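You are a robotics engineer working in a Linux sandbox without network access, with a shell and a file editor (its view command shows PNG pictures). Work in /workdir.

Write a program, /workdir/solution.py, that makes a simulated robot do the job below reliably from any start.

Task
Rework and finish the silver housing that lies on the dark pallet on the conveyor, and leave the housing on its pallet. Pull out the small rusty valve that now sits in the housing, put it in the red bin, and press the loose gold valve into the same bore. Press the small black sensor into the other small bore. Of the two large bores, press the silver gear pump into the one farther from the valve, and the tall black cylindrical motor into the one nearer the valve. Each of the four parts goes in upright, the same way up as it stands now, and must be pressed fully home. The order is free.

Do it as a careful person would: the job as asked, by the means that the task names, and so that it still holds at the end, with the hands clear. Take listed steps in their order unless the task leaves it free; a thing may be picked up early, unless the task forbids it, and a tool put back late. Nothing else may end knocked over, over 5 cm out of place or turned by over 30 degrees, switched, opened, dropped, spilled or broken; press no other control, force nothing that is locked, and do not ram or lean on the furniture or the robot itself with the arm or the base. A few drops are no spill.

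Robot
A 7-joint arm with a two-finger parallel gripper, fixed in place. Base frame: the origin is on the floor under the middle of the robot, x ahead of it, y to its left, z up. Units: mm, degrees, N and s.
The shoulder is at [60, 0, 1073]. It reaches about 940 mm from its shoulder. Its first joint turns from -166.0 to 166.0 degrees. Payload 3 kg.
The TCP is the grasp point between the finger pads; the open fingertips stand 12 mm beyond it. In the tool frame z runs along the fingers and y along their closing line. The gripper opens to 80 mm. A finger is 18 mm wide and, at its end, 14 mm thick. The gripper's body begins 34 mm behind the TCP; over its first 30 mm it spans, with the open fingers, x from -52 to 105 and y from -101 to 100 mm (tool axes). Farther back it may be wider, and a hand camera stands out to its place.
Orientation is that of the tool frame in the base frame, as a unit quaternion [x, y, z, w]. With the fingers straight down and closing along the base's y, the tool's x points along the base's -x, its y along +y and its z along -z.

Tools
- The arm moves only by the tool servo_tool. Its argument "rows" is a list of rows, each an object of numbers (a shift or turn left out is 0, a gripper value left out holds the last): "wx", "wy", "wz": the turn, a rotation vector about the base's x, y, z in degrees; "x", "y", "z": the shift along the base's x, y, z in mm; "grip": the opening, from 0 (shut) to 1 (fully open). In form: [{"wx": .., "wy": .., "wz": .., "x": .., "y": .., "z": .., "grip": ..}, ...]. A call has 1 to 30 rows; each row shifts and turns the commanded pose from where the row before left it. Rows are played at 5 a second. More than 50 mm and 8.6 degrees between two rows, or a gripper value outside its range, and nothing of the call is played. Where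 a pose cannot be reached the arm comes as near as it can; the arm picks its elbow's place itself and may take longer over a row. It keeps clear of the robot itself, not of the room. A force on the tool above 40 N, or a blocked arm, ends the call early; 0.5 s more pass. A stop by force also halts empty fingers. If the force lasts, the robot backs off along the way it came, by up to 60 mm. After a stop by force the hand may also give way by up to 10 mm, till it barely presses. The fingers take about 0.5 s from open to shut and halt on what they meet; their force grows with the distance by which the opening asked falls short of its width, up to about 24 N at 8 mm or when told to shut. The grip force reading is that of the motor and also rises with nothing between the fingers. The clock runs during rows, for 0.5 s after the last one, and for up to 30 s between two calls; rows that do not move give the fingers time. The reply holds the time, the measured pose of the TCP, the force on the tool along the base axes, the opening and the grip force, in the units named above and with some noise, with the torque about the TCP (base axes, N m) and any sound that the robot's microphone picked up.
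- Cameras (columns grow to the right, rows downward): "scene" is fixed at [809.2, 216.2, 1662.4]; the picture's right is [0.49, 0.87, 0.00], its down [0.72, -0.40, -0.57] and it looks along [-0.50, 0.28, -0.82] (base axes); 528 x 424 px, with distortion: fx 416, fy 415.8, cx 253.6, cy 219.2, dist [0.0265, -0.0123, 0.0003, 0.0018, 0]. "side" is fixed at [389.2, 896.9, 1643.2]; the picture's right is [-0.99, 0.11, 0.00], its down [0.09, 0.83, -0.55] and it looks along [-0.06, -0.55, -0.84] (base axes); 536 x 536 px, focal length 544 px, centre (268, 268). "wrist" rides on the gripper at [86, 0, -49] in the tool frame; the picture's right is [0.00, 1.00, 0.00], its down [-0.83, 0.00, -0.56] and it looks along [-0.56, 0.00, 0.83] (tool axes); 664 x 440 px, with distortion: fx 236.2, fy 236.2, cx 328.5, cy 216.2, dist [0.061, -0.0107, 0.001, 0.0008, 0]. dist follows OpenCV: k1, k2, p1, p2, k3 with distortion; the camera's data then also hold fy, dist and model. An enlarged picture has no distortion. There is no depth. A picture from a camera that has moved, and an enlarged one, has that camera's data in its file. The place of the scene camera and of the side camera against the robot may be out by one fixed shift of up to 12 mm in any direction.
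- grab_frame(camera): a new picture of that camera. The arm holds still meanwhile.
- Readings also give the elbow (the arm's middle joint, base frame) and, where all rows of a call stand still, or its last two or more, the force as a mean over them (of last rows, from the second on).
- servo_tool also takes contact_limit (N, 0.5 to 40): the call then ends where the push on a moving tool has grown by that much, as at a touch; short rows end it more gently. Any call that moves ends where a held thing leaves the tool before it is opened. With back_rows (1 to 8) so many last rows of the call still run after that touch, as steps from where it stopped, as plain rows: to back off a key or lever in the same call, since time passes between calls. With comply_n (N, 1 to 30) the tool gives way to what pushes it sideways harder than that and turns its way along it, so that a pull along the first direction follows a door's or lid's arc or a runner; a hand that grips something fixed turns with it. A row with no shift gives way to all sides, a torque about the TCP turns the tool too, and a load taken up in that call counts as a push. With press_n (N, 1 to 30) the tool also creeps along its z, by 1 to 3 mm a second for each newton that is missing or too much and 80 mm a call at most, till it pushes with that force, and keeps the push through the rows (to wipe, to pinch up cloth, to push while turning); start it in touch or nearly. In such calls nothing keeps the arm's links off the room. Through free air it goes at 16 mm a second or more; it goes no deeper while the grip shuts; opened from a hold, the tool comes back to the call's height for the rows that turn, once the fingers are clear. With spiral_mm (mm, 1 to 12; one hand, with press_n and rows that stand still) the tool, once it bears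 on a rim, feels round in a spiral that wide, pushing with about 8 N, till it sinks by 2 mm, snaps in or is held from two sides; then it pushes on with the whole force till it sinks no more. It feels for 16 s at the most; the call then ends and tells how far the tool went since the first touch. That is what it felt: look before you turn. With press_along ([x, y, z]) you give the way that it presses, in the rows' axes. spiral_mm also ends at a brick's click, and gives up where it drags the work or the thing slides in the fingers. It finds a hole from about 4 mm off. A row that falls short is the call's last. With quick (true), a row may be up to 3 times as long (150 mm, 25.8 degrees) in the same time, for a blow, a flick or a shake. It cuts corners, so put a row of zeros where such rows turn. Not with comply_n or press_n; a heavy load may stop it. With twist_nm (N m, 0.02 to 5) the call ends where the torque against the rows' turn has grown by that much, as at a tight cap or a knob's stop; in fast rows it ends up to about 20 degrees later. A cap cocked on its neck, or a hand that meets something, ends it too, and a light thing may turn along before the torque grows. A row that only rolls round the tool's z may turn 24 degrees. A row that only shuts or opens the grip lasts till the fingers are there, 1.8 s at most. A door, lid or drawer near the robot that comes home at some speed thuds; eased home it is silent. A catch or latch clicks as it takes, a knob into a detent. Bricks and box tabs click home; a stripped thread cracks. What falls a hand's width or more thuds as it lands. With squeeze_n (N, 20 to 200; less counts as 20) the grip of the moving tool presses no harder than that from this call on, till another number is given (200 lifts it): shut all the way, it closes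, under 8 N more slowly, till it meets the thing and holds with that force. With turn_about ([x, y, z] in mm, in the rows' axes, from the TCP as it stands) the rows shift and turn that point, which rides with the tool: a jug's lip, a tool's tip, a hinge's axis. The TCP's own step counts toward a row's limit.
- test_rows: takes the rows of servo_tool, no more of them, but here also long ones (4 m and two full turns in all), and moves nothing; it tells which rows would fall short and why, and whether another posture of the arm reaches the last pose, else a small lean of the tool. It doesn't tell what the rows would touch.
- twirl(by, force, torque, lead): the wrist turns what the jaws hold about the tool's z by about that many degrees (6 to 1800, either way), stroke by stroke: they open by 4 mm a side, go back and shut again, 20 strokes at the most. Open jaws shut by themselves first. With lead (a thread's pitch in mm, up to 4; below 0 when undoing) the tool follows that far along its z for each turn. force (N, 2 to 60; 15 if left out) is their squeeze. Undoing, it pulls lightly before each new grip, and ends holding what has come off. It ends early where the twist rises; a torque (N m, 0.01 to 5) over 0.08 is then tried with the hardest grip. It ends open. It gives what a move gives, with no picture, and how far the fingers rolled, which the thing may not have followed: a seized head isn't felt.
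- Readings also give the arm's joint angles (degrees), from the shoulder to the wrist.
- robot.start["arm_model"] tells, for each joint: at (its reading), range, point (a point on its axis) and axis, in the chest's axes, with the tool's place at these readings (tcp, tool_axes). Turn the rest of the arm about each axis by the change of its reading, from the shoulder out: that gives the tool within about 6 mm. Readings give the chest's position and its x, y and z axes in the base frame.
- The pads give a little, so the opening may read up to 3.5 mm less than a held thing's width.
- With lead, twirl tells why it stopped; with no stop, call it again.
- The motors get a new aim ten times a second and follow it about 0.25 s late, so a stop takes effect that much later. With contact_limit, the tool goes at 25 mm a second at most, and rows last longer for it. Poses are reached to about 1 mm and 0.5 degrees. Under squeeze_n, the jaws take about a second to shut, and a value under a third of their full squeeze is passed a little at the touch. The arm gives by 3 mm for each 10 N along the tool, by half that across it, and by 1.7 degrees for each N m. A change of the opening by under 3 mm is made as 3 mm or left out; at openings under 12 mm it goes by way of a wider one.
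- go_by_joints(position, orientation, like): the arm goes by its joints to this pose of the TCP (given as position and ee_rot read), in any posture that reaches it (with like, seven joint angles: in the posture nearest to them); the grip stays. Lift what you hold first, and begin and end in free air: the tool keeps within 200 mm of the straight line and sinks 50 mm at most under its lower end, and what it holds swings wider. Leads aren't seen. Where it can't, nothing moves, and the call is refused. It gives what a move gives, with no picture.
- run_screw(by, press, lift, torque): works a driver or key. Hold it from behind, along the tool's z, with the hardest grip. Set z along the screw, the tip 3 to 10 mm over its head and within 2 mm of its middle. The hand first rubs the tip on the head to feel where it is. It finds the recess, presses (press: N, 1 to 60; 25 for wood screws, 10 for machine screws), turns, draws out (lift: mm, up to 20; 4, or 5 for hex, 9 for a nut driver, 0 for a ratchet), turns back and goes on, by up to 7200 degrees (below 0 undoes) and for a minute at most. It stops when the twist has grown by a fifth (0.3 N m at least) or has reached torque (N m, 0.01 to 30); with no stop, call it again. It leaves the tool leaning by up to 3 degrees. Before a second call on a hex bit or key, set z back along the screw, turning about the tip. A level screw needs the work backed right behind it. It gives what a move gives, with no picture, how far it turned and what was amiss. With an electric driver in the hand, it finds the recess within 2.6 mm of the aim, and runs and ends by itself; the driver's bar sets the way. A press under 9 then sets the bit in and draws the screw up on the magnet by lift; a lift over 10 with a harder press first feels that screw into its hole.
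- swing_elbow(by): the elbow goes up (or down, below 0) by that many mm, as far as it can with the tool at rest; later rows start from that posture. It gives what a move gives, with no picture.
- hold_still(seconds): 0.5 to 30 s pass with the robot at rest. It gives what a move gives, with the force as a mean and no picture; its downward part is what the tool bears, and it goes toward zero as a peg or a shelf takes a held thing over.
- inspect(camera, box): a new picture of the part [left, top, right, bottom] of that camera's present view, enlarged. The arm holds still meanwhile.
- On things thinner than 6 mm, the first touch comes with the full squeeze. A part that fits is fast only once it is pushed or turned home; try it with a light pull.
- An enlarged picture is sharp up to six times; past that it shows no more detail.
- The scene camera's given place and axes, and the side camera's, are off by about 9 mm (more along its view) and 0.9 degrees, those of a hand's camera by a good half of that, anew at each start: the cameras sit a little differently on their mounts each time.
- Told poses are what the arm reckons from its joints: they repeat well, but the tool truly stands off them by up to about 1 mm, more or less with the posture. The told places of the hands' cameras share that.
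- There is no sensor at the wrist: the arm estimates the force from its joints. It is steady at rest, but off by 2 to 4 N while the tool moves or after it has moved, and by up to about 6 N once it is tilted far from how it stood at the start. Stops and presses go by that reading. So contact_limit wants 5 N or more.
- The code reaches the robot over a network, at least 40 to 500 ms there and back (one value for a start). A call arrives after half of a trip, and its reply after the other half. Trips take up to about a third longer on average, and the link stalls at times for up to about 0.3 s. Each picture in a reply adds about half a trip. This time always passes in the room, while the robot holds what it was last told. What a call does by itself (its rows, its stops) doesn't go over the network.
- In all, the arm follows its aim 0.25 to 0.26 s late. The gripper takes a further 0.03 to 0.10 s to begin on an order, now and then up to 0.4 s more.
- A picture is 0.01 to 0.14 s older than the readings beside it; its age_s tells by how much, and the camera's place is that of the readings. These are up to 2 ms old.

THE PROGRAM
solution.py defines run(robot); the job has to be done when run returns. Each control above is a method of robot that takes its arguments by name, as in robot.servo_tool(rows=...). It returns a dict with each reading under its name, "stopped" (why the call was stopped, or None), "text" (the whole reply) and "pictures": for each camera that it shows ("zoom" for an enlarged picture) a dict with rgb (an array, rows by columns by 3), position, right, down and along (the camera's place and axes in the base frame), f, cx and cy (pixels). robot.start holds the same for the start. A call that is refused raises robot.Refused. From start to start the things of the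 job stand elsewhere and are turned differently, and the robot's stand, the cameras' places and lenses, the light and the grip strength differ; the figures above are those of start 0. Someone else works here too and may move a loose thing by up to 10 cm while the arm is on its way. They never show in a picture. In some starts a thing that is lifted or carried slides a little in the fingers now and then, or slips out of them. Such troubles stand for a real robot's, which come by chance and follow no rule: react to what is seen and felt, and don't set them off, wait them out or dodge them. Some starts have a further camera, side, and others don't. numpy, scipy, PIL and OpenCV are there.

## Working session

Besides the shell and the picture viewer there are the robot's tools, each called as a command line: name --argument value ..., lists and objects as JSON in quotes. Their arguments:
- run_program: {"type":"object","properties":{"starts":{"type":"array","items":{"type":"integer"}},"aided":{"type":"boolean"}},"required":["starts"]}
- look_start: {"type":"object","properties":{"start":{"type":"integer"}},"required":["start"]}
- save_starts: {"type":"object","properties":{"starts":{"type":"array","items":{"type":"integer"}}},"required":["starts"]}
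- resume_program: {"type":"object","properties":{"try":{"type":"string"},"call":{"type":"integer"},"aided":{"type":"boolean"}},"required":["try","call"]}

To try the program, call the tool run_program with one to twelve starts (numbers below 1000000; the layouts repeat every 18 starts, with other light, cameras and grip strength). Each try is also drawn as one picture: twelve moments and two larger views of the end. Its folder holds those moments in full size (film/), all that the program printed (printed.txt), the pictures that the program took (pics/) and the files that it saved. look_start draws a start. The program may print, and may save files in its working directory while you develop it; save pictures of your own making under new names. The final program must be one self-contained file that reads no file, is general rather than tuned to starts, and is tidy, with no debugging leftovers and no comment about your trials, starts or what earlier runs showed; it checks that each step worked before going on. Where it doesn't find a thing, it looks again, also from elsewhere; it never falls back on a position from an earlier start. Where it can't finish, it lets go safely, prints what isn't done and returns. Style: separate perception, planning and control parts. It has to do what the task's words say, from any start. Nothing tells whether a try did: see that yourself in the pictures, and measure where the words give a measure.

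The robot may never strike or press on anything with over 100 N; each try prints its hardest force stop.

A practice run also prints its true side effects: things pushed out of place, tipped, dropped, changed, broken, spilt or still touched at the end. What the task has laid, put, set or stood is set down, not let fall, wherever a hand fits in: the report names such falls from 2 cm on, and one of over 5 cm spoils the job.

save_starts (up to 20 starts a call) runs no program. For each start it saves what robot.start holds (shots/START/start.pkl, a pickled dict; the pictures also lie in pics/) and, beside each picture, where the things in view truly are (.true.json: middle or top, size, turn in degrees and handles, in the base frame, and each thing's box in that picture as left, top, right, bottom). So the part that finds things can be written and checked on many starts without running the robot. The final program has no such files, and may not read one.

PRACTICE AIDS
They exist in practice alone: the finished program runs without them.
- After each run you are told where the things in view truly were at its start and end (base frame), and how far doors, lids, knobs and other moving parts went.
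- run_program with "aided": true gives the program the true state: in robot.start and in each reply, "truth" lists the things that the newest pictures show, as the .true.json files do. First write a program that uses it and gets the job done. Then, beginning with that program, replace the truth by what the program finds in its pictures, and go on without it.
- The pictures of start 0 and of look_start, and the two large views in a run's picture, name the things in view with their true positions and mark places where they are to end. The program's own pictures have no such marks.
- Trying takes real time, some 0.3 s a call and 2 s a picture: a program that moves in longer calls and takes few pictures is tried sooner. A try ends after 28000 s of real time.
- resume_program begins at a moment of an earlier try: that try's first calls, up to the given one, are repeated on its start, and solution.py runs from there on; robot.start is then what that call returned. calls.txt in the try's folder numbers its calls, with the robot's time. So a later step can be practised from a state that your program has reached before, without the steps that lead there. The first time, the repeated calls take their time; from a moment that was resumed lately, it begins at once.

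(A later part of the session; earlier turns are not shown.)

run_program --starts '[112,113,114,115,116,117,118,119,120,121,122,123]' --aided true

```text
start 112: the program ran to its end; ended at 511 s after 301 calls; force stops 0; side effects: none; picture: runs/021_start112/film.png
truly, at the start (base frame, mm): rusty valve with a torn seal middle [307.0, 366.0, 919.0], turned -45.0 degrees; red reject bin middle [581.0, 149.0, 849.0], turned -139.0 degrees; non-return valve middle [414.0, 442.0, 897.0], turned -45.0 degrees; valve bore of housing four four one six top [307.0, 366.0, 898.0], turned -45.0 degrees; clutch sensor middle [357.0, 515.0, 902.0], turned 99.0 degrees; sensor bore of housing four four one six top [264.0, 406.0, 898.0], turned -45.0 degrees; gear pump middle [166.0, 421.0, 917.0], turned -45.0 degrees; pump bore of housing four four one six top [262.0, 467.0, 898.0], turned -45.0 degrees; pump motor middle [302.0, 556.0, 939.0], turned -45.0 degrees; motor bore of housing four four one six top [327.0, 419.0, 898.0], turned -45.0 degrees; valve-fitted housing middle [290.0, 431.0, 901.0], turned -45.0 degrees; workpiece pallet middle [290.0, 431.0, 874.0], turned -45.0 degrees
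truly, at the end (base frame, mm): rusty valve with a torn seal middle [559.0, 176.0, 835.0], turned -15.0 degrees; red reject bin middle [581.0, 149.0, 849.0], turned -139.0 degrees; non-return valve middle [307.0, 365.0, 919.0], turned -45.0 degrees; valve bore of housing four four one six top [307.0, 366.0, 898.0], turned -45.0 degrees; clutch sensor middle [265.0, 405.0, 924.0], turned 98.0 degrees; sensor bore of housing four four one six top [265.0, 406.0, 898.0], turned -45.0 degrees; gear pump middle [263.0, 467.0, 939.0], turned -31.0 degrees; pump bore of housing four four one six top [262.0, 467.0, 898.0], turned -45.0 degrees; pump motor middle [330.0, 421.0, 961.0], turned -44.0 degrees; motor bore of housing four four one six top [327.0, 419.0, 898.0], turned -45.0 degrees; hanging air screwdriver four middle [604.0, 301.0, 1352.0], slid to -0.0 (shut 0.0, open 200.0); raw casting middle [809.0, 314.0, 1018.0], turned -45.0 degrees; parts crate middle [850.0, 355.0, 1127.0], turned -45.0 degrees; raw casting middle [877.0, 382.0, 1070.0], turned -45.0 degrees
truly, parts that move: hanging air screwdriver four slides from 0 (shut) to 200 (open) mm: -0 at the start, -0 to -0 on the way, -0 at the end
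The housing is finished.

start 113: the program ran to its end; ended at 487 s after 335 calls; force stops 1, the hardest at 40 N; side effects: none; picture: runs/021_start113/film.png
truly, at the start (base frame, mm): rusty valve with a torn seal middle [342.0, 472.0, 919.0], turned -45.0 degrees; red reject bin middle [676.0, 192.0, 849.0], turned 46.0 degrees; non-return valve middle [449.0, 548.0, 897.0], turned -45.0 degrees; valve bore of housing four four one six top [342.0, 472.0, 898.0], turned -45.0 degrees; clutch sensor middle [400.0, 598.0, 902.0], turned -45.0 degrees; sensor bore of housing four four one six top [300.0, 512.0, 898.0], turned -45.0 degrees; gear pump middle [202.0, 527.0, 917.0], turned -45.0 degrees; pump bore of housing four four one six top [297.0, 573.0, 898.0], turned -45.0 degrees; pump motor middle [354.0, 653.0, 939.0], turned -130.0 degrees; motor bore of housing four four one six top [363.0, 525.0, 898.0], turned -45.0 degrees; hanging air screwdriver four middle [639.0, 407.0, 1352.0], slid to -0.0 (shut 0.0, open 200.0); valve-fitted housing middle [325.0, 537.0, 901.0], turned -45.0 degrees; workpiece pallet middle [325.0, 537.0, 874.0], turned -45.0 degrees
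truly, at the end (base frame, mm): rusty valve with a torn seal middle [702.0, 168.0, 835.0], turned -75.0 degrees; red reject bin middle [676.0, 192.0, 849.0], turned 46.0 degrees; non-return valve middle [344.0, 472.0, 919.0], turned -44.0 degrees; valve bore of housing four four one six top [342.0, 472.0, 898.0], turned -45.0 degrees; clutch sensor middle [301.0, 510.0, 924.0], turned -44.0 degrees; sensor bore of housing four four one six top [300.0, 512.0, 898.0], turned -45.0 degrees; gear pump middle [297.0, 573.0, 939.0], turned -45.0 degrees; pump bore of housing four four one six top [297.0, 573.0, 898.0], turned -45.0 degrees; pump motor middle [365.0, 524.0, 961.0], turned -129.0 degrees; motor bore of housing four four one six top [363.0, 526.0, 898.0], turned -45.0 degrees; hanging air screwdriver four middle [639.0, 407.0, 1352.0], slid to -0.0 (shut 0.0, open 200.0); parts crate middle [886.0, 461.0, 1127.0], turned -45.0 degrees
truly, parts that move: hanging air screwdriver four slides from 0 (shut) to 200 (open) mm: -0 at the start, -0 to -0 on the way, -0 at the end
The housing is finished.

start 114: the program ran to its end; ended at 442 s after 293 calls; force stops 1, the hardest at 40 N; side effects: none; picture: runs/021_start114/film.png
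truly, at the start (base frame, mm): rusty valve with a torn seal middle [307.0, 508.0, 919.0], turned -45.0 degrees; red reject bin middle [457.0, 413.0, 849.0], turned 132.0 degrees; non-return valve middle [413.0, 584.0, 897.0], turned -45.0 degrees; valve bore of housing four four one six top [307.0, 508.0, 898.0], turned -45.0 degrees; clutch sensor middle [386.0, 635.0, 902.0], turned 124.0 degrees; sensor bore of housing four four one six top [264.0, 547.0, 898.0], turned -45.0 degrees; gear pump middle [166.0, 562.0, 917.0], turned -45.0 degrees; pump bore of housing four four one six top [261.0, 608.0, 898.0], turned -45.0 degrees; pump motor middle [302.0, 698.0, 939.0], turned -45.0 degrees; motor bore of housing four four one six top [327.0, 561.0, 898.0], turned -45.0 degrees; valve-fitted housing middle [290.0, 573.0, 901.0], turned -45.0 degrees; workpiece pallet middle [290.0, 573.0, 874.0], turned -45.0 degrees
truly, at the end (base frame, mm): rusty valve with a torn seal middle [483.0, 436.0, 835.0], turned -45.0 degrees; red reject bin middle [457.0, 413.0, 849.0], turned 132.0 degrees; non-return valve middle [308.0, 508.0, 919.0], turned -40.0 degrees; valve bore of housing four four one six top [307.0, 508.0, 898.0], turned -45.0 degrees; clutch sensor middle [264.0, 547.0, 924.0], turned 124.0 degrees; sensor bore of housing four four one six top [264.0, 548.0, 898.0], turned -45.0 degrees; gear pump middle [262.0, 609.0, 939.0], turned -30.0 degrees; pump bore of housing four four one six top [261.0, 608.0, 898.0], turned -45.0 degrees; pump motor middle [328.0, 563.0, 961.0], turned -45.0 degrees; motor bore of housing four four one six top [327.0, 561.0, 898.0], turned -45.0 degrees; valve-fitted housing middle [290.0, 573.0, 901.0], turned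 -45.0 degrees; workpiece pallet middle [290.0, 573.0, 874.0], turned -45.0 degrees; raw casting middle [809.0, 456.0, 1018.0], turned -45.0 degrees; parts crate middle [850.0, 497.0, 1127.0], turned -45.0 degrees
The housing is finished.

start 115: the program ran to its end; ended at 445 s after 303 calls; force stops 0; side effects: none; picture: runs/021_start115/film.png
truly, at the start (base frame, mm): rusty valve with a torn seal middle [342.0, 472.0, 919.0], turned -45.0 degrees; red reject bin middle [567.0, 287.0, 849.0], turned -53.0 degrees; non-return valve middle [449.0, 548.0, 897.0], turned -45.0 degrees; valve bore of housing four four one six top [342.0, 472.0, 898.0], turned -45.0 degrees; clutch sensor middle [400.0, 598.0, 902.0], turned -45.0 degrees; sensor bore of housing four four one six top [300.0, 512.0, 898.0], turned -45.0 degrees; gear pump middle [202.0, 527.0, 917.0], turned -45.0 degrees; pump bore of housing four four one six top [297.0, 573.0, 898.0], turned -45.0 degrees; pump motor middle [337.0, 663.0, 939.0], turned -45.0 degrees; motor bore of housing four four one six top [363.0, 525.0, 898.0], turned -45.0 degrees; valve-fitted housing middle [325.0, 537.0, 901.0], turned -45.0 degrees; workpiece pallet middle [325.0, 537.0, 874.0], turned -45.0 degrees; hanging air screwdriver four middle [639.0, 407.0, 1352.0], slid to -0.0 (shut 0.0, open 200.0)
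truly, at the end (base frame, mm): rusty valve with a torn seal middle [548.0, 253.0, 835.0], turned -43.0 degrees; red reject bin middle [567.0, 287.0, 849.0], turned -53.0 degrees; non-return valve middle [343.0, 471.0, 919.0], turned -45.0 degrees; valve bore of housing four four one six top [342.0, 473.0, 898.0], turned -45.0 degrees; clutch sensor middle [300.0, 512.0, 924.0], turned -45.0 degrees; sensor bore of housing four four one six top [300.0, 512.0, 898.0], turned -45.0 degrees; gear pump middle [297.0, 574.0, 939.0], turned -30.0 degrees; pump bore of housing four four one six top [297.0, 573.0, 898.0], turned -45.0 degrees; pump motor middle [366.0, 527.0, 961.0], turned -45.0 degrees; motor bore of housing four four one six top [363.0, 526.0, 898.0], turned -45.0 degrees; hanging air screwdriver four middle [639.0, 407.0, 1352.0], slid to -0.0 (shut 0.0, open 200.0); parts crate middle [886.0, 461.0, 1127.0], turned -45.0 degrees; valve-fitted housing middle [325.0, 538.0, 901.0], turned -45.0 degrees; workpiece pallet middle [325.0, 537.0, 874.0], turned -45.0 degrees
truly, parts that move: hanging air screwdriver four slides from 0 (shut) to 200 (open) mm: -0 at the start, -0 to -0 on the way, -0 at the end
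The housing is finished.

start 116: the program ran to its end; ended at 486 s after 303 calls; force stops 0; side effects: none; picture: runs/021_start116/film.png
truly, at the start (base frame, mm): rusty valve with a torn seal middle [236.0, 508.0, 919.0], turned -45.0 degrees; red reject bin middle [458.0, 330.0, 849.0], turned 134.0 degrees; non-return valve middle [343.0, 583.0, 897.0], turned -45.0 degrees; valve bore of housing four four one six top [236.0, 508.0, 898.0], turned -45.0 degrees; clutch sensor middle [283.0, 662.0, 902.0], turned 160.0 degrees; sensor bore of housing four four one six top [194.0, 547.0, 898.0], turned -45.0 degrees; gear pump middle [95.0, 562.0, 917.0], turned -45.0 degrees; pump bore of housing four four one six top [191.0, 608.0, 898.0], turned -45.0 degrees; pump motor middle [231.0, 698.0, 939.0], turned -45.0 degrees; motor bore of housing four four one six top [256.0, 561.0, 898.0], turned -45.0 degrees; hanging air screwdriver four middle [533.0, 443.0, 1352.0], slid to -0.0 (shut 0.0, open 200.0); valve-fitted housing middle [219.0, 573.0, 901.0], turned -45.0 degrees; workpiece pallet middle [219.0, 573.0, 874.0], turned -45.0 degrees
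truly, at the end (base frame, mm): rusty valve with a torn seal middle [483.0, 354.0, 835.0], turned -45.0 degrees; red reject bin middle [458.0, 330.0, 849.0], turned 134.0 degrees; non-return valve middle [236.0, 508.0, 919.0], turned -45.0 degrees; valve bore of housing four four one six top [236.0, 508.0, 898.0], turned -45.0 degrees; clutch sensor middle [195.0, 547.0, 924.0], turned 159.0 degrees; sensor bore of housing four four one six top [194.0, 548.0, 898.0], turned -45.0 degrees; gear pump middle [190.0, 610.0, 939.0], turned -30.0 degrees; pump bore of housing four four one six top [191.0, 608.0, 898.0], turned -45.0 degrees; pump motor middle [258.0, 563.0, 961.0], turned -45.0 degrees; motor bore of housing four four one six top [257.0, 561.0, 898.0], turned -45.0 degrees; hanging air screwdriver four middle [533.0, 443.0, 1352.0], slid to -0.0 (shut 0.0, open 200.0); parts crate middle [779.0, 497.0, 1127.0], turned -45.0 degrees; valve-fitted housing middle [219.0, 573.0, 901.0], turned -45.0 degrees; workpiece pallet middle [219.0, 573.0, 874.0], turned -45.0 degrees; raw casting middle [807.0, 524.0, 1070.0], turned -45.0 degrees
truly, parts that move: hanging air screwdriver four slides from 0 (shut) to 200 (open) mm: -0 at the start, -0 to -0 on the way, -0 at the end
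The housing is finished.

start 117: the program ran to its end; ended at 494 s after 302 calls; force stops 0; side effects: none; picture: runs/021_start117/film.png
truly, at the start (base frame, mm): rusty valve with a torn seal middle [307.0, 437.0, 919.0], turned -45.0 degrees; red reject bin middle [547.0, 283.0, 849.0], turned -145.0 degrees; non-return valve middle [414.0, 513.0, 897.0], turned -45.0 degrees; valve bore of housing four four one six top [307.0, 437.0, 898.0], turned -45.0 degrees; clutch sensor middle [245.0, 410.0, 902.0], turned -134.0 degrees; sensor bore of housing four four one six top [264.0, 477.0, 898.0], turned -45.0 degrees; gear pump middle [166.0, 491.0, 917.0], turned -45.0 degrees; pump bore of housing four four one six top [262.0, 537.0, 898.0], turned -45.0 degrees; pump motor middle [302.0, 627.0, 939.0], turned -45.0 degrees; motor bore of housing four four one six top [327.0, 490.0, 898.0], turned -45.0 degrees; valve-fitted housing middle [290.0, 502.0, 901.0], turned -45.0 degrees; workpiece pallet middle [290.0, 502.0, 874.0], turned -45.0 degrees; hanging air screwdriver four middle [604.0, 372.0, 1352.0], slid to -0.0 (shut 0.0, open 200.0)
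truly, at the end (base frame, mm): rusty valve with a torn seal middle [527.0, 311.0, 835.0], turned -30.0 degrees; red reject bin middle [547.0, 283.0, 849.0], turned -145.0 degrees; non-return valve middle [307.0, 436.0, 919.0], turned -45.0 degrees; valve bore of housing four four one six top [307.0, 437.0, 898.0], turned -45.0 degrees; clutch sensor middle [265.0, 477.0, 924.0], turned -133.0 degrees; sensor bore of housing four four one six top [265.0, 477.0, 898.0], turned -45.0 degrees; gear pump middle [261.0, 538.0, 939.0], turned -30.0 degrees; pump bore of housing four four one six top [262.0, 538.0, 898.0], turned -45.0 degrees; pump motor middle [329.0, 493.0, 961.0], turned -45.0 degrees; motor bore of housing four four one six top [327.0, 490.0, 898.0], turned -45.0 degrees; hanging air screwdriver four middle [604.0, 372.0, 1352.0], slid to -0.0 (shut 0.0, open 200.0); valve-fitted housing middle [290.0, 502.0, 901.0], turned -45.0 degrees; parts crate middle [850.0, 426.0, 1127.0], turned -45.0 degrees; workpiece pallet middle [290.0, 502.0, 874.0], turned -45.0 degrees
truly, parts that move: hanging air screwdriver four slides from 0 (shut) to 200 (open) mm: -0 at the start, -0 to -0 on the way, -0 at the end
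The housing is finished.

start 118: the program ran to its end; ended at 433 s after 298 calls; force stops 0; side effects: none; picture: runs/021_start118/film.png
truly, at the start (base frame, mm): rusty valve with a torn seal middle [307.0, 508.0, 919.0], turned -45.0 degrees; red reject bin middle [459.0, 391.0, 849.0], turned 64.0 degrees; non-return valve middle [413.0, 584.0, 897.0], turned -45.0 degrees; valve bore of housing four four one six top [307.0, 508.0, 898.0], turned -45.0 degrees; clutch sensor middle [267.0, 441.0, 902.0], turned 115.0 degrees; sensor bore of housing four four one six top [264.0, 547.0, 898.0], turned -45.0 degrees; gear pump middle [166.0, 562.0, 917.0], turned -45.0 degrees; pump bore of housing four four one six top [261.0, 608.0, 898.0], turned -45.0 degrees; pump motor middle [302.0, 698.0, 939.0], turned -45.0 degrees; motor bore of housing four four one six top [327.0, 561.0, 898.0], turned -45.0 degrees; valve-fitted housing middle [290.0, 573.0, 901.0], turned -45.0 degrees; workpiece pallet middle [290.0, 573.0, 874.0], turned -45.0 degrees; hanging air screwdriver four middle [604.0, 443.0, 1352.0], slid to -0.0 (shut 0.0, open 200.0)
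truly, at the end (base frame, mm): rusty valve with a torn seal middle [491.0, 375.0, 835.0], turned -60.0 degrees; red reject bin middle [459.0, 391.0, 849.0], turned 64.0 degrees; non-return valve middle [307.0, 509.0, 919.0], turned -45.0 degrees; valve bore of housing four four one six top [307.0, 508.0, 898.0], turned -45.0 degrees; clutch sensor middle [263.0, 547.0, 924.0], turned 116.0 degrees; sensor bore of housing four four one six top [264.0, 548.0, 898.0], turned -45.0 degrees; gear pump middle [262.0, 608.0, 939.0], turned -30.0 degrees; pump bore of housing four four one six top [261.0, 608.0, 898.0], turned -45.0 degrees; pump motor middle [330.0, 563.0, 961.0], turned -45.0 degrees; motor bore of housing four four one six top [327.0, 561.0, 898.0], turned -45.0 degrees; hanging air screwdriver four middle [604.0, 443.0, 1352.0], slid to -0.0 (shut 0.0, open 200.0); valve-fitted housing middle [290.0, 573.0, 901.0], turned -45.0 degrees; workpiece pallet middle [290.0, 573.0, 874.0], turned -45.0 degrees; parts crate middle [850.0, 497.0, 1127.0], turned -45.0 degrees
truly, parts that move: hanging air screwdriver four slides from 0 (shut) to 200 (open) mm: -0 at the start, -0 to -0 on the way, -0 at the end
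The housing is finished.

start 119: the program ran to its end; ended at 451 s after 303 calls; force stops 0; side effects: none; picture: runs/021_start119/film.png
truly, at the start (base frame, mm): rusty valve with a torn seal middle [448.0, 508.0, 919.0], turned -45.0 degrees; red reject bin middle [629.0, 375.0, 849.0], turned -45.0 degrees; non-return valve middle [555.0, 583.0, 897.0], turned -45.0 degrees; valve bore of housing four four one six top [448.0, 508.0, 898.0], turned -45.0 degrees; clutch sensor middle [383.0, 485.0, 902.0], turned -161.0 degrees; sensor bore of housing four four one six top [406.0, 547.0, 898.0], turned -45.0 degrees; gear pump middle [308.0, 562.0, 917.0], turned -45.0 degrees; pump bore of housing four four one six top [403.0, 608.0, 898.0], turned -45.0 degrees; pump motor middle [443.0, 698.0, 939.0], turned -45.0 degrees; motor bore of housing four four one six top [469.0, 561.0, 898.0], turned -45.0 degrees
truly, at the end (base frame, mm): rusty valve with a torn seal middle [604.0, 349.0, 835.0], turned -45.0 degrees; red reject bin middle [629.0, 375.0, 849.0], turned -45.0 degrees; non-return valve middle [448.0, 509.0, 919.0], turned -45.0 degrees; valve bore of housing four four one six top [448.0, 508.0, 898.0], turned -45.0 degrees; clutch sensor middle [407.0, 549.0, 924.0], turned -161.0 degrees; sensor bore of housing four four one six top [406.0, 547.0, 898.0], turned -45.0 degrees; gear pump middle [404.0, 609.0, 939.0], turned -30.0 degrees; pump bore of housing four four one six top [403.0, 608.0, 898.0], turned -45.0 degrees; pump motor middle [471.0, 563.0, 961.0], turned -45.0 degrees; motor bore of housing four four one six top [469.0, 561.0, 898.0], turned -45.0 degrees; hanging air screwdriver four middle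 [745.0, 443.0, 1352.0], slid to -0.0 (shut 0.0, open 200.0); valve-fitted housing middle [431.0, 573.0, 901.0], turned -45.0 degrees; workpiece pallet middle [431.0, 573.0, 874.0], turned -45.0 degrees; raw casting middle [950.0, 455.0, 1018.0], turned -45.0 degrees; parts crate middle [992.0, 497.0, 1127.0], turned -45.0 degrees
truly, parts that move: hanging air screwdriver four slides from 0 (shut) to 200 (open) mm: -0 at the start, -0 to -0 on the way, -0 at the end
The housing is finished.

start 120: the program ran to its end; ended at 450 s after 298 calls; force stops 0; side effects: none; picture: runs/021_start120/film.png
truly, at the start (base frame, mm): rusty valve with a torn seal middle [378.0, 508.0, 919.0], turned -45.0 degrees; red reject bin middle [603.0, 322.0, 849.0], turned -37.0 degrees; non-return valve middle [484.0, 583.0, 897.0], turned -45.0 degrees; valve bore of housing four four one six top [378.0, 508.0, 898.0], turned -45.0 degrees; clutch sensor middle [431.0, 638.0, 902.0], turned 165.0 degrees; sensor bore of housing four four one six top [335.0, 547.0, 898.0], turned -45.0 degrees; gear pump middle [237.0, 562.0, 917.0], turned -45.0 degrees; pump bore of housing four four one six top [332.0, 608.0, 898.0], turned -45.0 degrees; pump motor middle [373.0, 698.0, 939.0], turned -45.0 degrees; motor bore of housing four four one six top [398.0, 561.0, 898.0], turned -45.0 degrees; hanging air screwdriver four middle [675.0, 443.0, 1352.0], slid to -0.0 (shut 0.0, open 200.0)
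truly, at the end (base frame, mm): rusty valve with a torn seal middle [571.0, 301.0, 835.0], turned -48.0 degrees; red reject bin middle [603.0, 322.0, 849.0], turned -37.0 degrees; non-return valve middle [378.0, 508.0, 919.0], turned -45.0 degrees; valve bore of housing four four one six top [378.0, 508.0, 898.0], turned -45.0 degrees; clutch sensor middle [337.0, 548.0, 924.0], turned 166.0 degrees; sensor bore of housing four four one six top [335.0, 547.0, 898.0], turned -45.0 degrees; gear pump middle [333.0, 608.0, 939.0], turned -30.0 degrees; pump bore of housing four four one six top [332.0, 608.0, 898.0], turned -45.0 degrees; pump motor middle [400.0, 562.0, 961.0], turned -44.0 degrees; motor bore of housing four four one six top [398.0, 561.0, 898.0], turned -45.0 degrees; hanging air screwdriver four middle [675.0, 443.0, 1352.0], slid to -0.0 (shut 0.0, open 200.0); raw casting middle [879.0, 455.0, 1018.0], turned -45.0 degrees; parts crate middle [921.0, 497.0, 1127.0], turned -45.0 degrees; valve-fitted housing middle [361.0, 573.0, 901.0], turned -45.0 degrees; workpiece pallet middle [361.0, 573.0, 874.0], turned -45.0 degrees
truly, parts that move: hanging air screwdriver four slides from 0 (shut) to 200 (open) mm: -0 at the start, -0 to -0 on the way, -0 at the end
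The housing is finished.

start 121: the program ran to its end; ended at 451 s after 292 calls; force stops 0; side effects: none; picture: runs/021_start121/film.png
truly, at the start (base frame, mm): rusty valve with a torn seal middle [377.0, 579.0, 919.0], turned -45.0 degrees; red reject bin middle [590.0, 413.0, 849.0], turned 16.0 degrees; non-return valve middle [484.0, 654.0, 897.0], turned -45.0 degrees; valve bore of housing four four one six top [377.0, 579.0, 898.0], turned -45.0 degrees; clutch sensor middle [437.0, 724.0, 902.0], turned -47.0 degrees; sensor bore of housing four four one six top [335.0, 618.0, 898.0], turned -45.0 degrees; gear pump middle [237.0, 633.0, 917.0], turned -45.0 degrees; pump bore of housing four four one six top [332.0, 679.0, 898.0], turned -45.0 degrees; pump motor middle [372.0, 769.0, 939.0], turned -45.0 degrees; motor bore of housing four four one six top [398.0, 632.0, 898.0], turned -45.0 degrees
truly, at the end (base frame, mm): rusty valve with a torn seal middle [600.0, 378.0, 835.0], turned -45.0 degrees; red reject bin middle [590.0, 413.0, 849.0], turned 16.0 degrees; non-return valve middle [378.0, 578.0, 919.0], turned -44.0 degrees; valve bore of housing four four one six top [377.0, 579.0, 898.0], turned -45.0 degrees; clutch sensor middle [335.0, 618.0, 924.0], turned -47.0 degrees; sensor bore of housing four four one six top [335.0, 618.0, 898.0], turned -45.0 degrees; gear pump middle [333.0, 679.0, 939.0], turned -30.0 degrees; pump bore of housing four four one six top [332.0, 679.0, 898.0], turned -45.0 degrees; pump motor middle [400.0, 633.0, 961.0], turned -44.0 degrees; motor bore of housing four four one six top [398.0, 632.0, 898.0], turned -45.0 degrees; hanging air screwdriver four middle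 [674.0, 514.0, 1352.0], slid to -0.0 (shut 0.0, open 200.0); raw casting middle [879.0, 526.0, 1018.0], turned -45.0 degrees; valve-fitted housing middle [360.0, 644.0, 901.0], turned -45.0 degrees; workpiece pallet middle [360.0, 644.0, 874.0], turned -45.0 degrees; parts crate middle [921.0, 568.0, 1127.0], turned -45.0 degrees
truly, parts that move: hanging air screwdriver four slides from 0 (shut) to 200 (open) mm: -0 at the start, -0 to -0 on the way, -0 at the end
The housing is finished.

start 122: the program ran to its end; ended at 649 s after 342 calls; force stops 0; side effects: none; picture: runs/021_start122/film.png
truly, at the start (base frame, mm): rusty valve with a torn seal middle [342.0, 543.0, 919.0], turned -45.0 degrees; red reject bin middle [585.0, 314.0, 849.0], turned -129.0 degrees; non-return valve middle [449.0, 619.0, 897.0], turned -45.0 degrees; valve bore of housing four four one six top [342.0, 543.0, 898.0], turned -45.0 degrees; clutch sensor middle [418.0, 647.0, 902.0], turned -31.0 degrees; sensor bore of housing four four one six top [300.0, 583.0, 898.0], turned -45.0 degrees; gear pump middle [202.0, 598.0, 917.0], turned -45.0 degrees; pump bore of housing four four one six top [297.0, 643.0, 898.0], turned -45.0 degrees; pump motor middle [337.0, 733.0, 939.0], turned -45.0 degrees; motor bore of housing four four one six top [363.0, 596.0, 898.0], turned -45.0 degrees
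truly, at the end (base frame, mm): rusty valve with a torn seal middle [558.0, 337.0, 835.0], turned -75.0 degrees; red reject bin middle [585.0, 314.0, 849.0], turned -129.0 degrees; non-return valve middle [342.0, 543.0, 919.0], turned -45.0 degrees; valve bore of housing four four one six top [342.0, 543.0, 898.0], turned -45.0 degrees; clutch sensor middle [300.0, 584.0, 924.0], turned -32.0 degrees; sensor bore of housing four four one six top [300.0, 583.0, 898.0], turned -45.0 degrees; gear pump middle [298.0, 643.0, 939.0], turned -30.0 degrees; pump bore of housing four four one six top [297.0, 644.0, 898.0], turned -45.0 degrees; pump motor middle [365.0, 598.0, 961.0], turned -45.0 degrees; motor bore of housing four four one six top [363.0, 596.0, 898.0], turned -45.0 degrees; hanging air screwdriver four middle [639.0, 478.0, 1352.0], slid to -0.0 (shut 0.0, open 200.0); parts crate middle [886.0, 532.0, 1127.0], turned -45.0 degrees; valve-fitted housing middle [325.0, 608.0, 901.0], turned -45.0 degrees
truly, parts that move: hanging air screwdriver four slides from 0 (shut) to 200 (open) mm: -0 at the start, -0 to -0 on the way, -0 at the end
Setback: a move was stopped: stopped in row 5: the held thing left the tool; the commanded pose is now the measured one
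The housing is finished.

start 123: the program ran to its end; ended at 478 s after 301 calls; force stops 0; side effects: none; picture: runs/021_start123/film.png
truly, at the start (base frame, mm): rusty valve with a torn seal middle [377.0, 579.0, 919.0], turned -45.0 degrees; red reject bin middle [524.0, 477.0, 849.0], turned -158.0 degrees; non-return valve middle [484.0, 654.0, 897.0], turned -45.0 degrees; valve bore of housing four four one six top [377.0, 579.0, 898.0], turned -45.0 degrees; clutch sensor middle [328.0, 511.0, 902.0], turned 128.0 degrees; sensor bore of housing four four one six top [335.0, 618.0, 898.0], turned -45.0 degrees; gear pump middle [237.0, 633.0, 917.0], turned -45.0 degrees; pump bore of housing four four one six top [332.0, 679.0, 898.0], turned -45.0 degrees; pump motor middle [372.0, 769.0, 939.0], turned -45.0 degrees; motor bore of housing four four one six top [398.0, 632.0, 898.0], turned -45.0 degrees
truly, at the end (base frame, mm): rusty valve with a torn seal middle [496.0, 504.0, 835.0], turned -45.0 degrees; red reject bin middle [524.0, 477.0, 849.0], turned -158.0 degrees; non-return valve middle [378.0, 579.0, 919.0], turned -45.0 degrees; valve bore of housing four four one six top [377.0, 579.0, 898.0], turned -45.0 degrees; clutch sensor middle [335.0, 618.0, 924.0], turned 128.0 degrees; sensor bore of housing four four one six top [335.0, 618.0, 898.0], turned -45.0 degrees; gear pump middle [332.0, 680.0, 939.0], turned -30.0 degrees; pump bore of housing four four one six top [332.0, 679.0, 898.0], turned -45.0 degrees; pump motor middle [400.0, 634.0, 961.0], turned -45.0 degrees; motor bore of housing four four one six top [398.0, 632.0, 898.0], turned -45.0 degrees; hanging air screwdriver four middle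 [674.0, 514.0, 1352.0], slid to -0.0 (shut 0.0, open 200.0); valve-fitted housing middle [360.0, 644.0, 901.0], turned -45.0 degrees; workpiece pallet middle [360.0, 644.0, 874.0], turned -45.0 degrees; raw casting middle [879.0, 526.0, 1018.0], turned -45.0 degrees; parts crate middle [921.0, 568.0, 1127.0], turned -45.0 degrees
truly, parts that move: hanging air screwdriver four slides from 0 (shut) to 200 (open) mm: -0 at the start, -0 to -0 on the way, -0 at the end
The housing is finished.
```

```bash
cd /workdir; ls; wc -l src/*.py; ls runs | tail -15
```

```text
__pycache__
build.sh
cal.py
core.py
devlib.py
drops.py
dv.py
edit.py
ev.sh
exp1.py
exp2.py
exp3.py
exp4.py
exp5.py
exp6.py
exp7.py
fallen0.pkl
fallen1.pkl
layouts.py
lint.py
m.txt
mont.py
p.txt
pics
runs
s.txt
shots
solution.py
src
src_v1
src_v2
st.py
start0
synth.pkl
t10.py
t11.py
t12.py
t13.py
t14.py
t15.py
t16.py
t17.py
t18.py
t19.py
t2.py
t3.py
t4.py
t5.py
t6.py
t7.py
t8.py
t9.py
t_model.py
view
x_drop.py
x_hand.py
x_inj.py
x_post.py
x_probe.py
  458 src/a_model.py
  426 src/b_percept.py
  557 src/c_plan.py
  123 src/d_control.py
  510 src/e_job.py
   79 src/z_dev.py
 2153 total
020_start109
020_start110
020_start111
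021_start112
021_start113
021_start114
021_start115
021_start116
021_start117
021_start118
021_start119
021_start120
021_start121
021_start122
021_start123
```

```bash
cd /workdir; cat src/d_control.py
```

```text
# ======================================================================================
# Control: the arm, the gripper and the cameras
# ======================================================================================

MOST_ROWS = 30
TOUCH = 8.0
PRESSES = (28.0, 38.0)     # the second is for a part that the first leaves short of home


def rows_along(poses):
    names = ("x", "y", "z", "wx", "wy", "wz")
    return [dict(zip(names, map(float, (*(end - start)[:3, 3], *turn_between(start, end)))))
            for start, end in zip(poses, poses[1:])]


class Arm:
    """Moves the tool. Each move starts from the measured pose, so that errors do not add up."""

    def __init__(self, robot):
        self.robot, self.reading = robot, robot.start

    @property
    def pose(self):
        result = pose(self.reading["position"])
        result[:3, :3] = Rotation.from_quat(self.reading["ee_rot"]).as_matrix()
        return result

    @property
    def opening(self):
        return self.reading["width"]

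    def turn_to(self, goal):
        return np.linalg.norm(turn_between(self.pose, goal))

    def _play(self, rows, **options):
        """Plays the rows and tells why they were stopped, if they were."""
        for first in range(0, len(rows), MOST_ROWS):
            self.reading = self.robot.servo_tool(rows=rows[first:first + MOST_ROWS], **options)
            if self.reading["stopped"]:
                break
        return self.reading["stopped"]

    def can_follow(self, waypoints):
        poses = [self.pose]
        for waypoint in waypoints:
            poses += blend(poses[-1], waypoint, 400, 60)
        return "fall short" not in self.robot.test_rows(rows=rows_along(poses)[:MOST_ROWS])["text"]

    @property
    def twisted(self):
        """Whether the shoulder has turned far away from where the hand is."""
        return abs(wrap(self.reading["joint angles"][0] - arm_bearing(self.pose[:3, 3]))) > 75

    def untwist(self, goal):
        """Goes by the joints to this pose in free air, in a posture like that at the start."""
        self.reading = self.robot.go_by_joints(
            position=goal[:3, 3].tolist(), like=list(self.robot.start["joint angles"]),
            orientation=Rotation.from_matrix(goal[:3, :3]).as_quat().tolist())

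    def move(self, goal, step=35.0, tolerance=3.0):
        """Goes through free air until the goal is reached within the tolerance."""
        for _ in range(4):
            if gap(self.pose, goal) < tolerance and self.turn_to(goal) < 0.6 * tolerance:
                return
            poses = [self.pose, *blend(self.pose, goal, step, 7.5, eased=True)]
            if stop := self._play(rows_along(poses)):
                raise Setback(f"a move was stopped: {stop}")
            if "out of reach" in self.reading["text"]:
                break
        if gap(self.pose, goal) > max(6, tolerance) or self.turn_to(goal) > max(6, tolerance):
            raise OutOfReach("the arm does not reach where it has to go")

    def feel(self, goal, force=TOUCH, step=2.0):
        """Goes slowly towards the goal. Tells whether it met that much resistance on the way."""
        poses = [self.pose, *blend(self.pose, goal, step, 2)]
        stop = self._play(rows_along(poses), contact_limit=force)
        if stop and "left the tool" in stop:
            raise Setback("the part left the fingers")
        return bool(stop)

    def grip(self, opening):
        self._play([{"grip": opening / FULL_OPENING}])


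@lru_cache(None)
def hand_shape(opening):
    return Shape(*fingers(opening + 1)[:4], HAND_BODY[0] * (0.65, 1, 1), spacing=100)


class Cameras:
    """Takes pictures and knows where they were taken from."""

    def __init__(self, robot, arm):
        self.robot, self.arm = robot, arm
        self.first = robot.start["pictures"]
        self.on_tool = inverse(arm.pose) @ camera_pose(self.first["wrist"])
        self.mount = np.eye(4)

    def lens(self, name="wrist", tool=None):
        """The camera's geometry, with the tool where it is or at this pose."""
        tool = self.arm.pose if tool is None else tool
        blockers = [(hand_shape(round(self.arm.opening)), tool)]
        if name == "wrist":
            return Lens(self.first[name], tool @ self.on_tool, self.mount, blockers)
        return Lens(self.first[name], camera_pose(self.first[name]), np.eye(4), blockers)

    def wide(self, name="wrist"):
        lens = self.lens(name)
        return View(self.robot.grab_frame(camera=name)["pictures"][name], lens.mount, lens.blockers)

    def close_up(self, points, margin, name="wrist"):
        """An enlarged picture of these points with so many mm around them."""
        lens = self.lens(name)
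        pixels = lens.project(points)
        low, high = pixels.min(0), pixels.max(0)
        border = margin * lens.scale(points.mean(0))
        size = np.clip(high - low + 2 * border, lens.size / 6, lens.size)
        corner = np.clip((low + high - size) / 2, 0, lens.size - size)
        box = [int(side) for side in (*corner, *corner + size)]
        reply = self.robot.inspect(camera=name, box=box)
        return View(reply["pictures"]["zoom"], lens.mount, lens.blockers)
```

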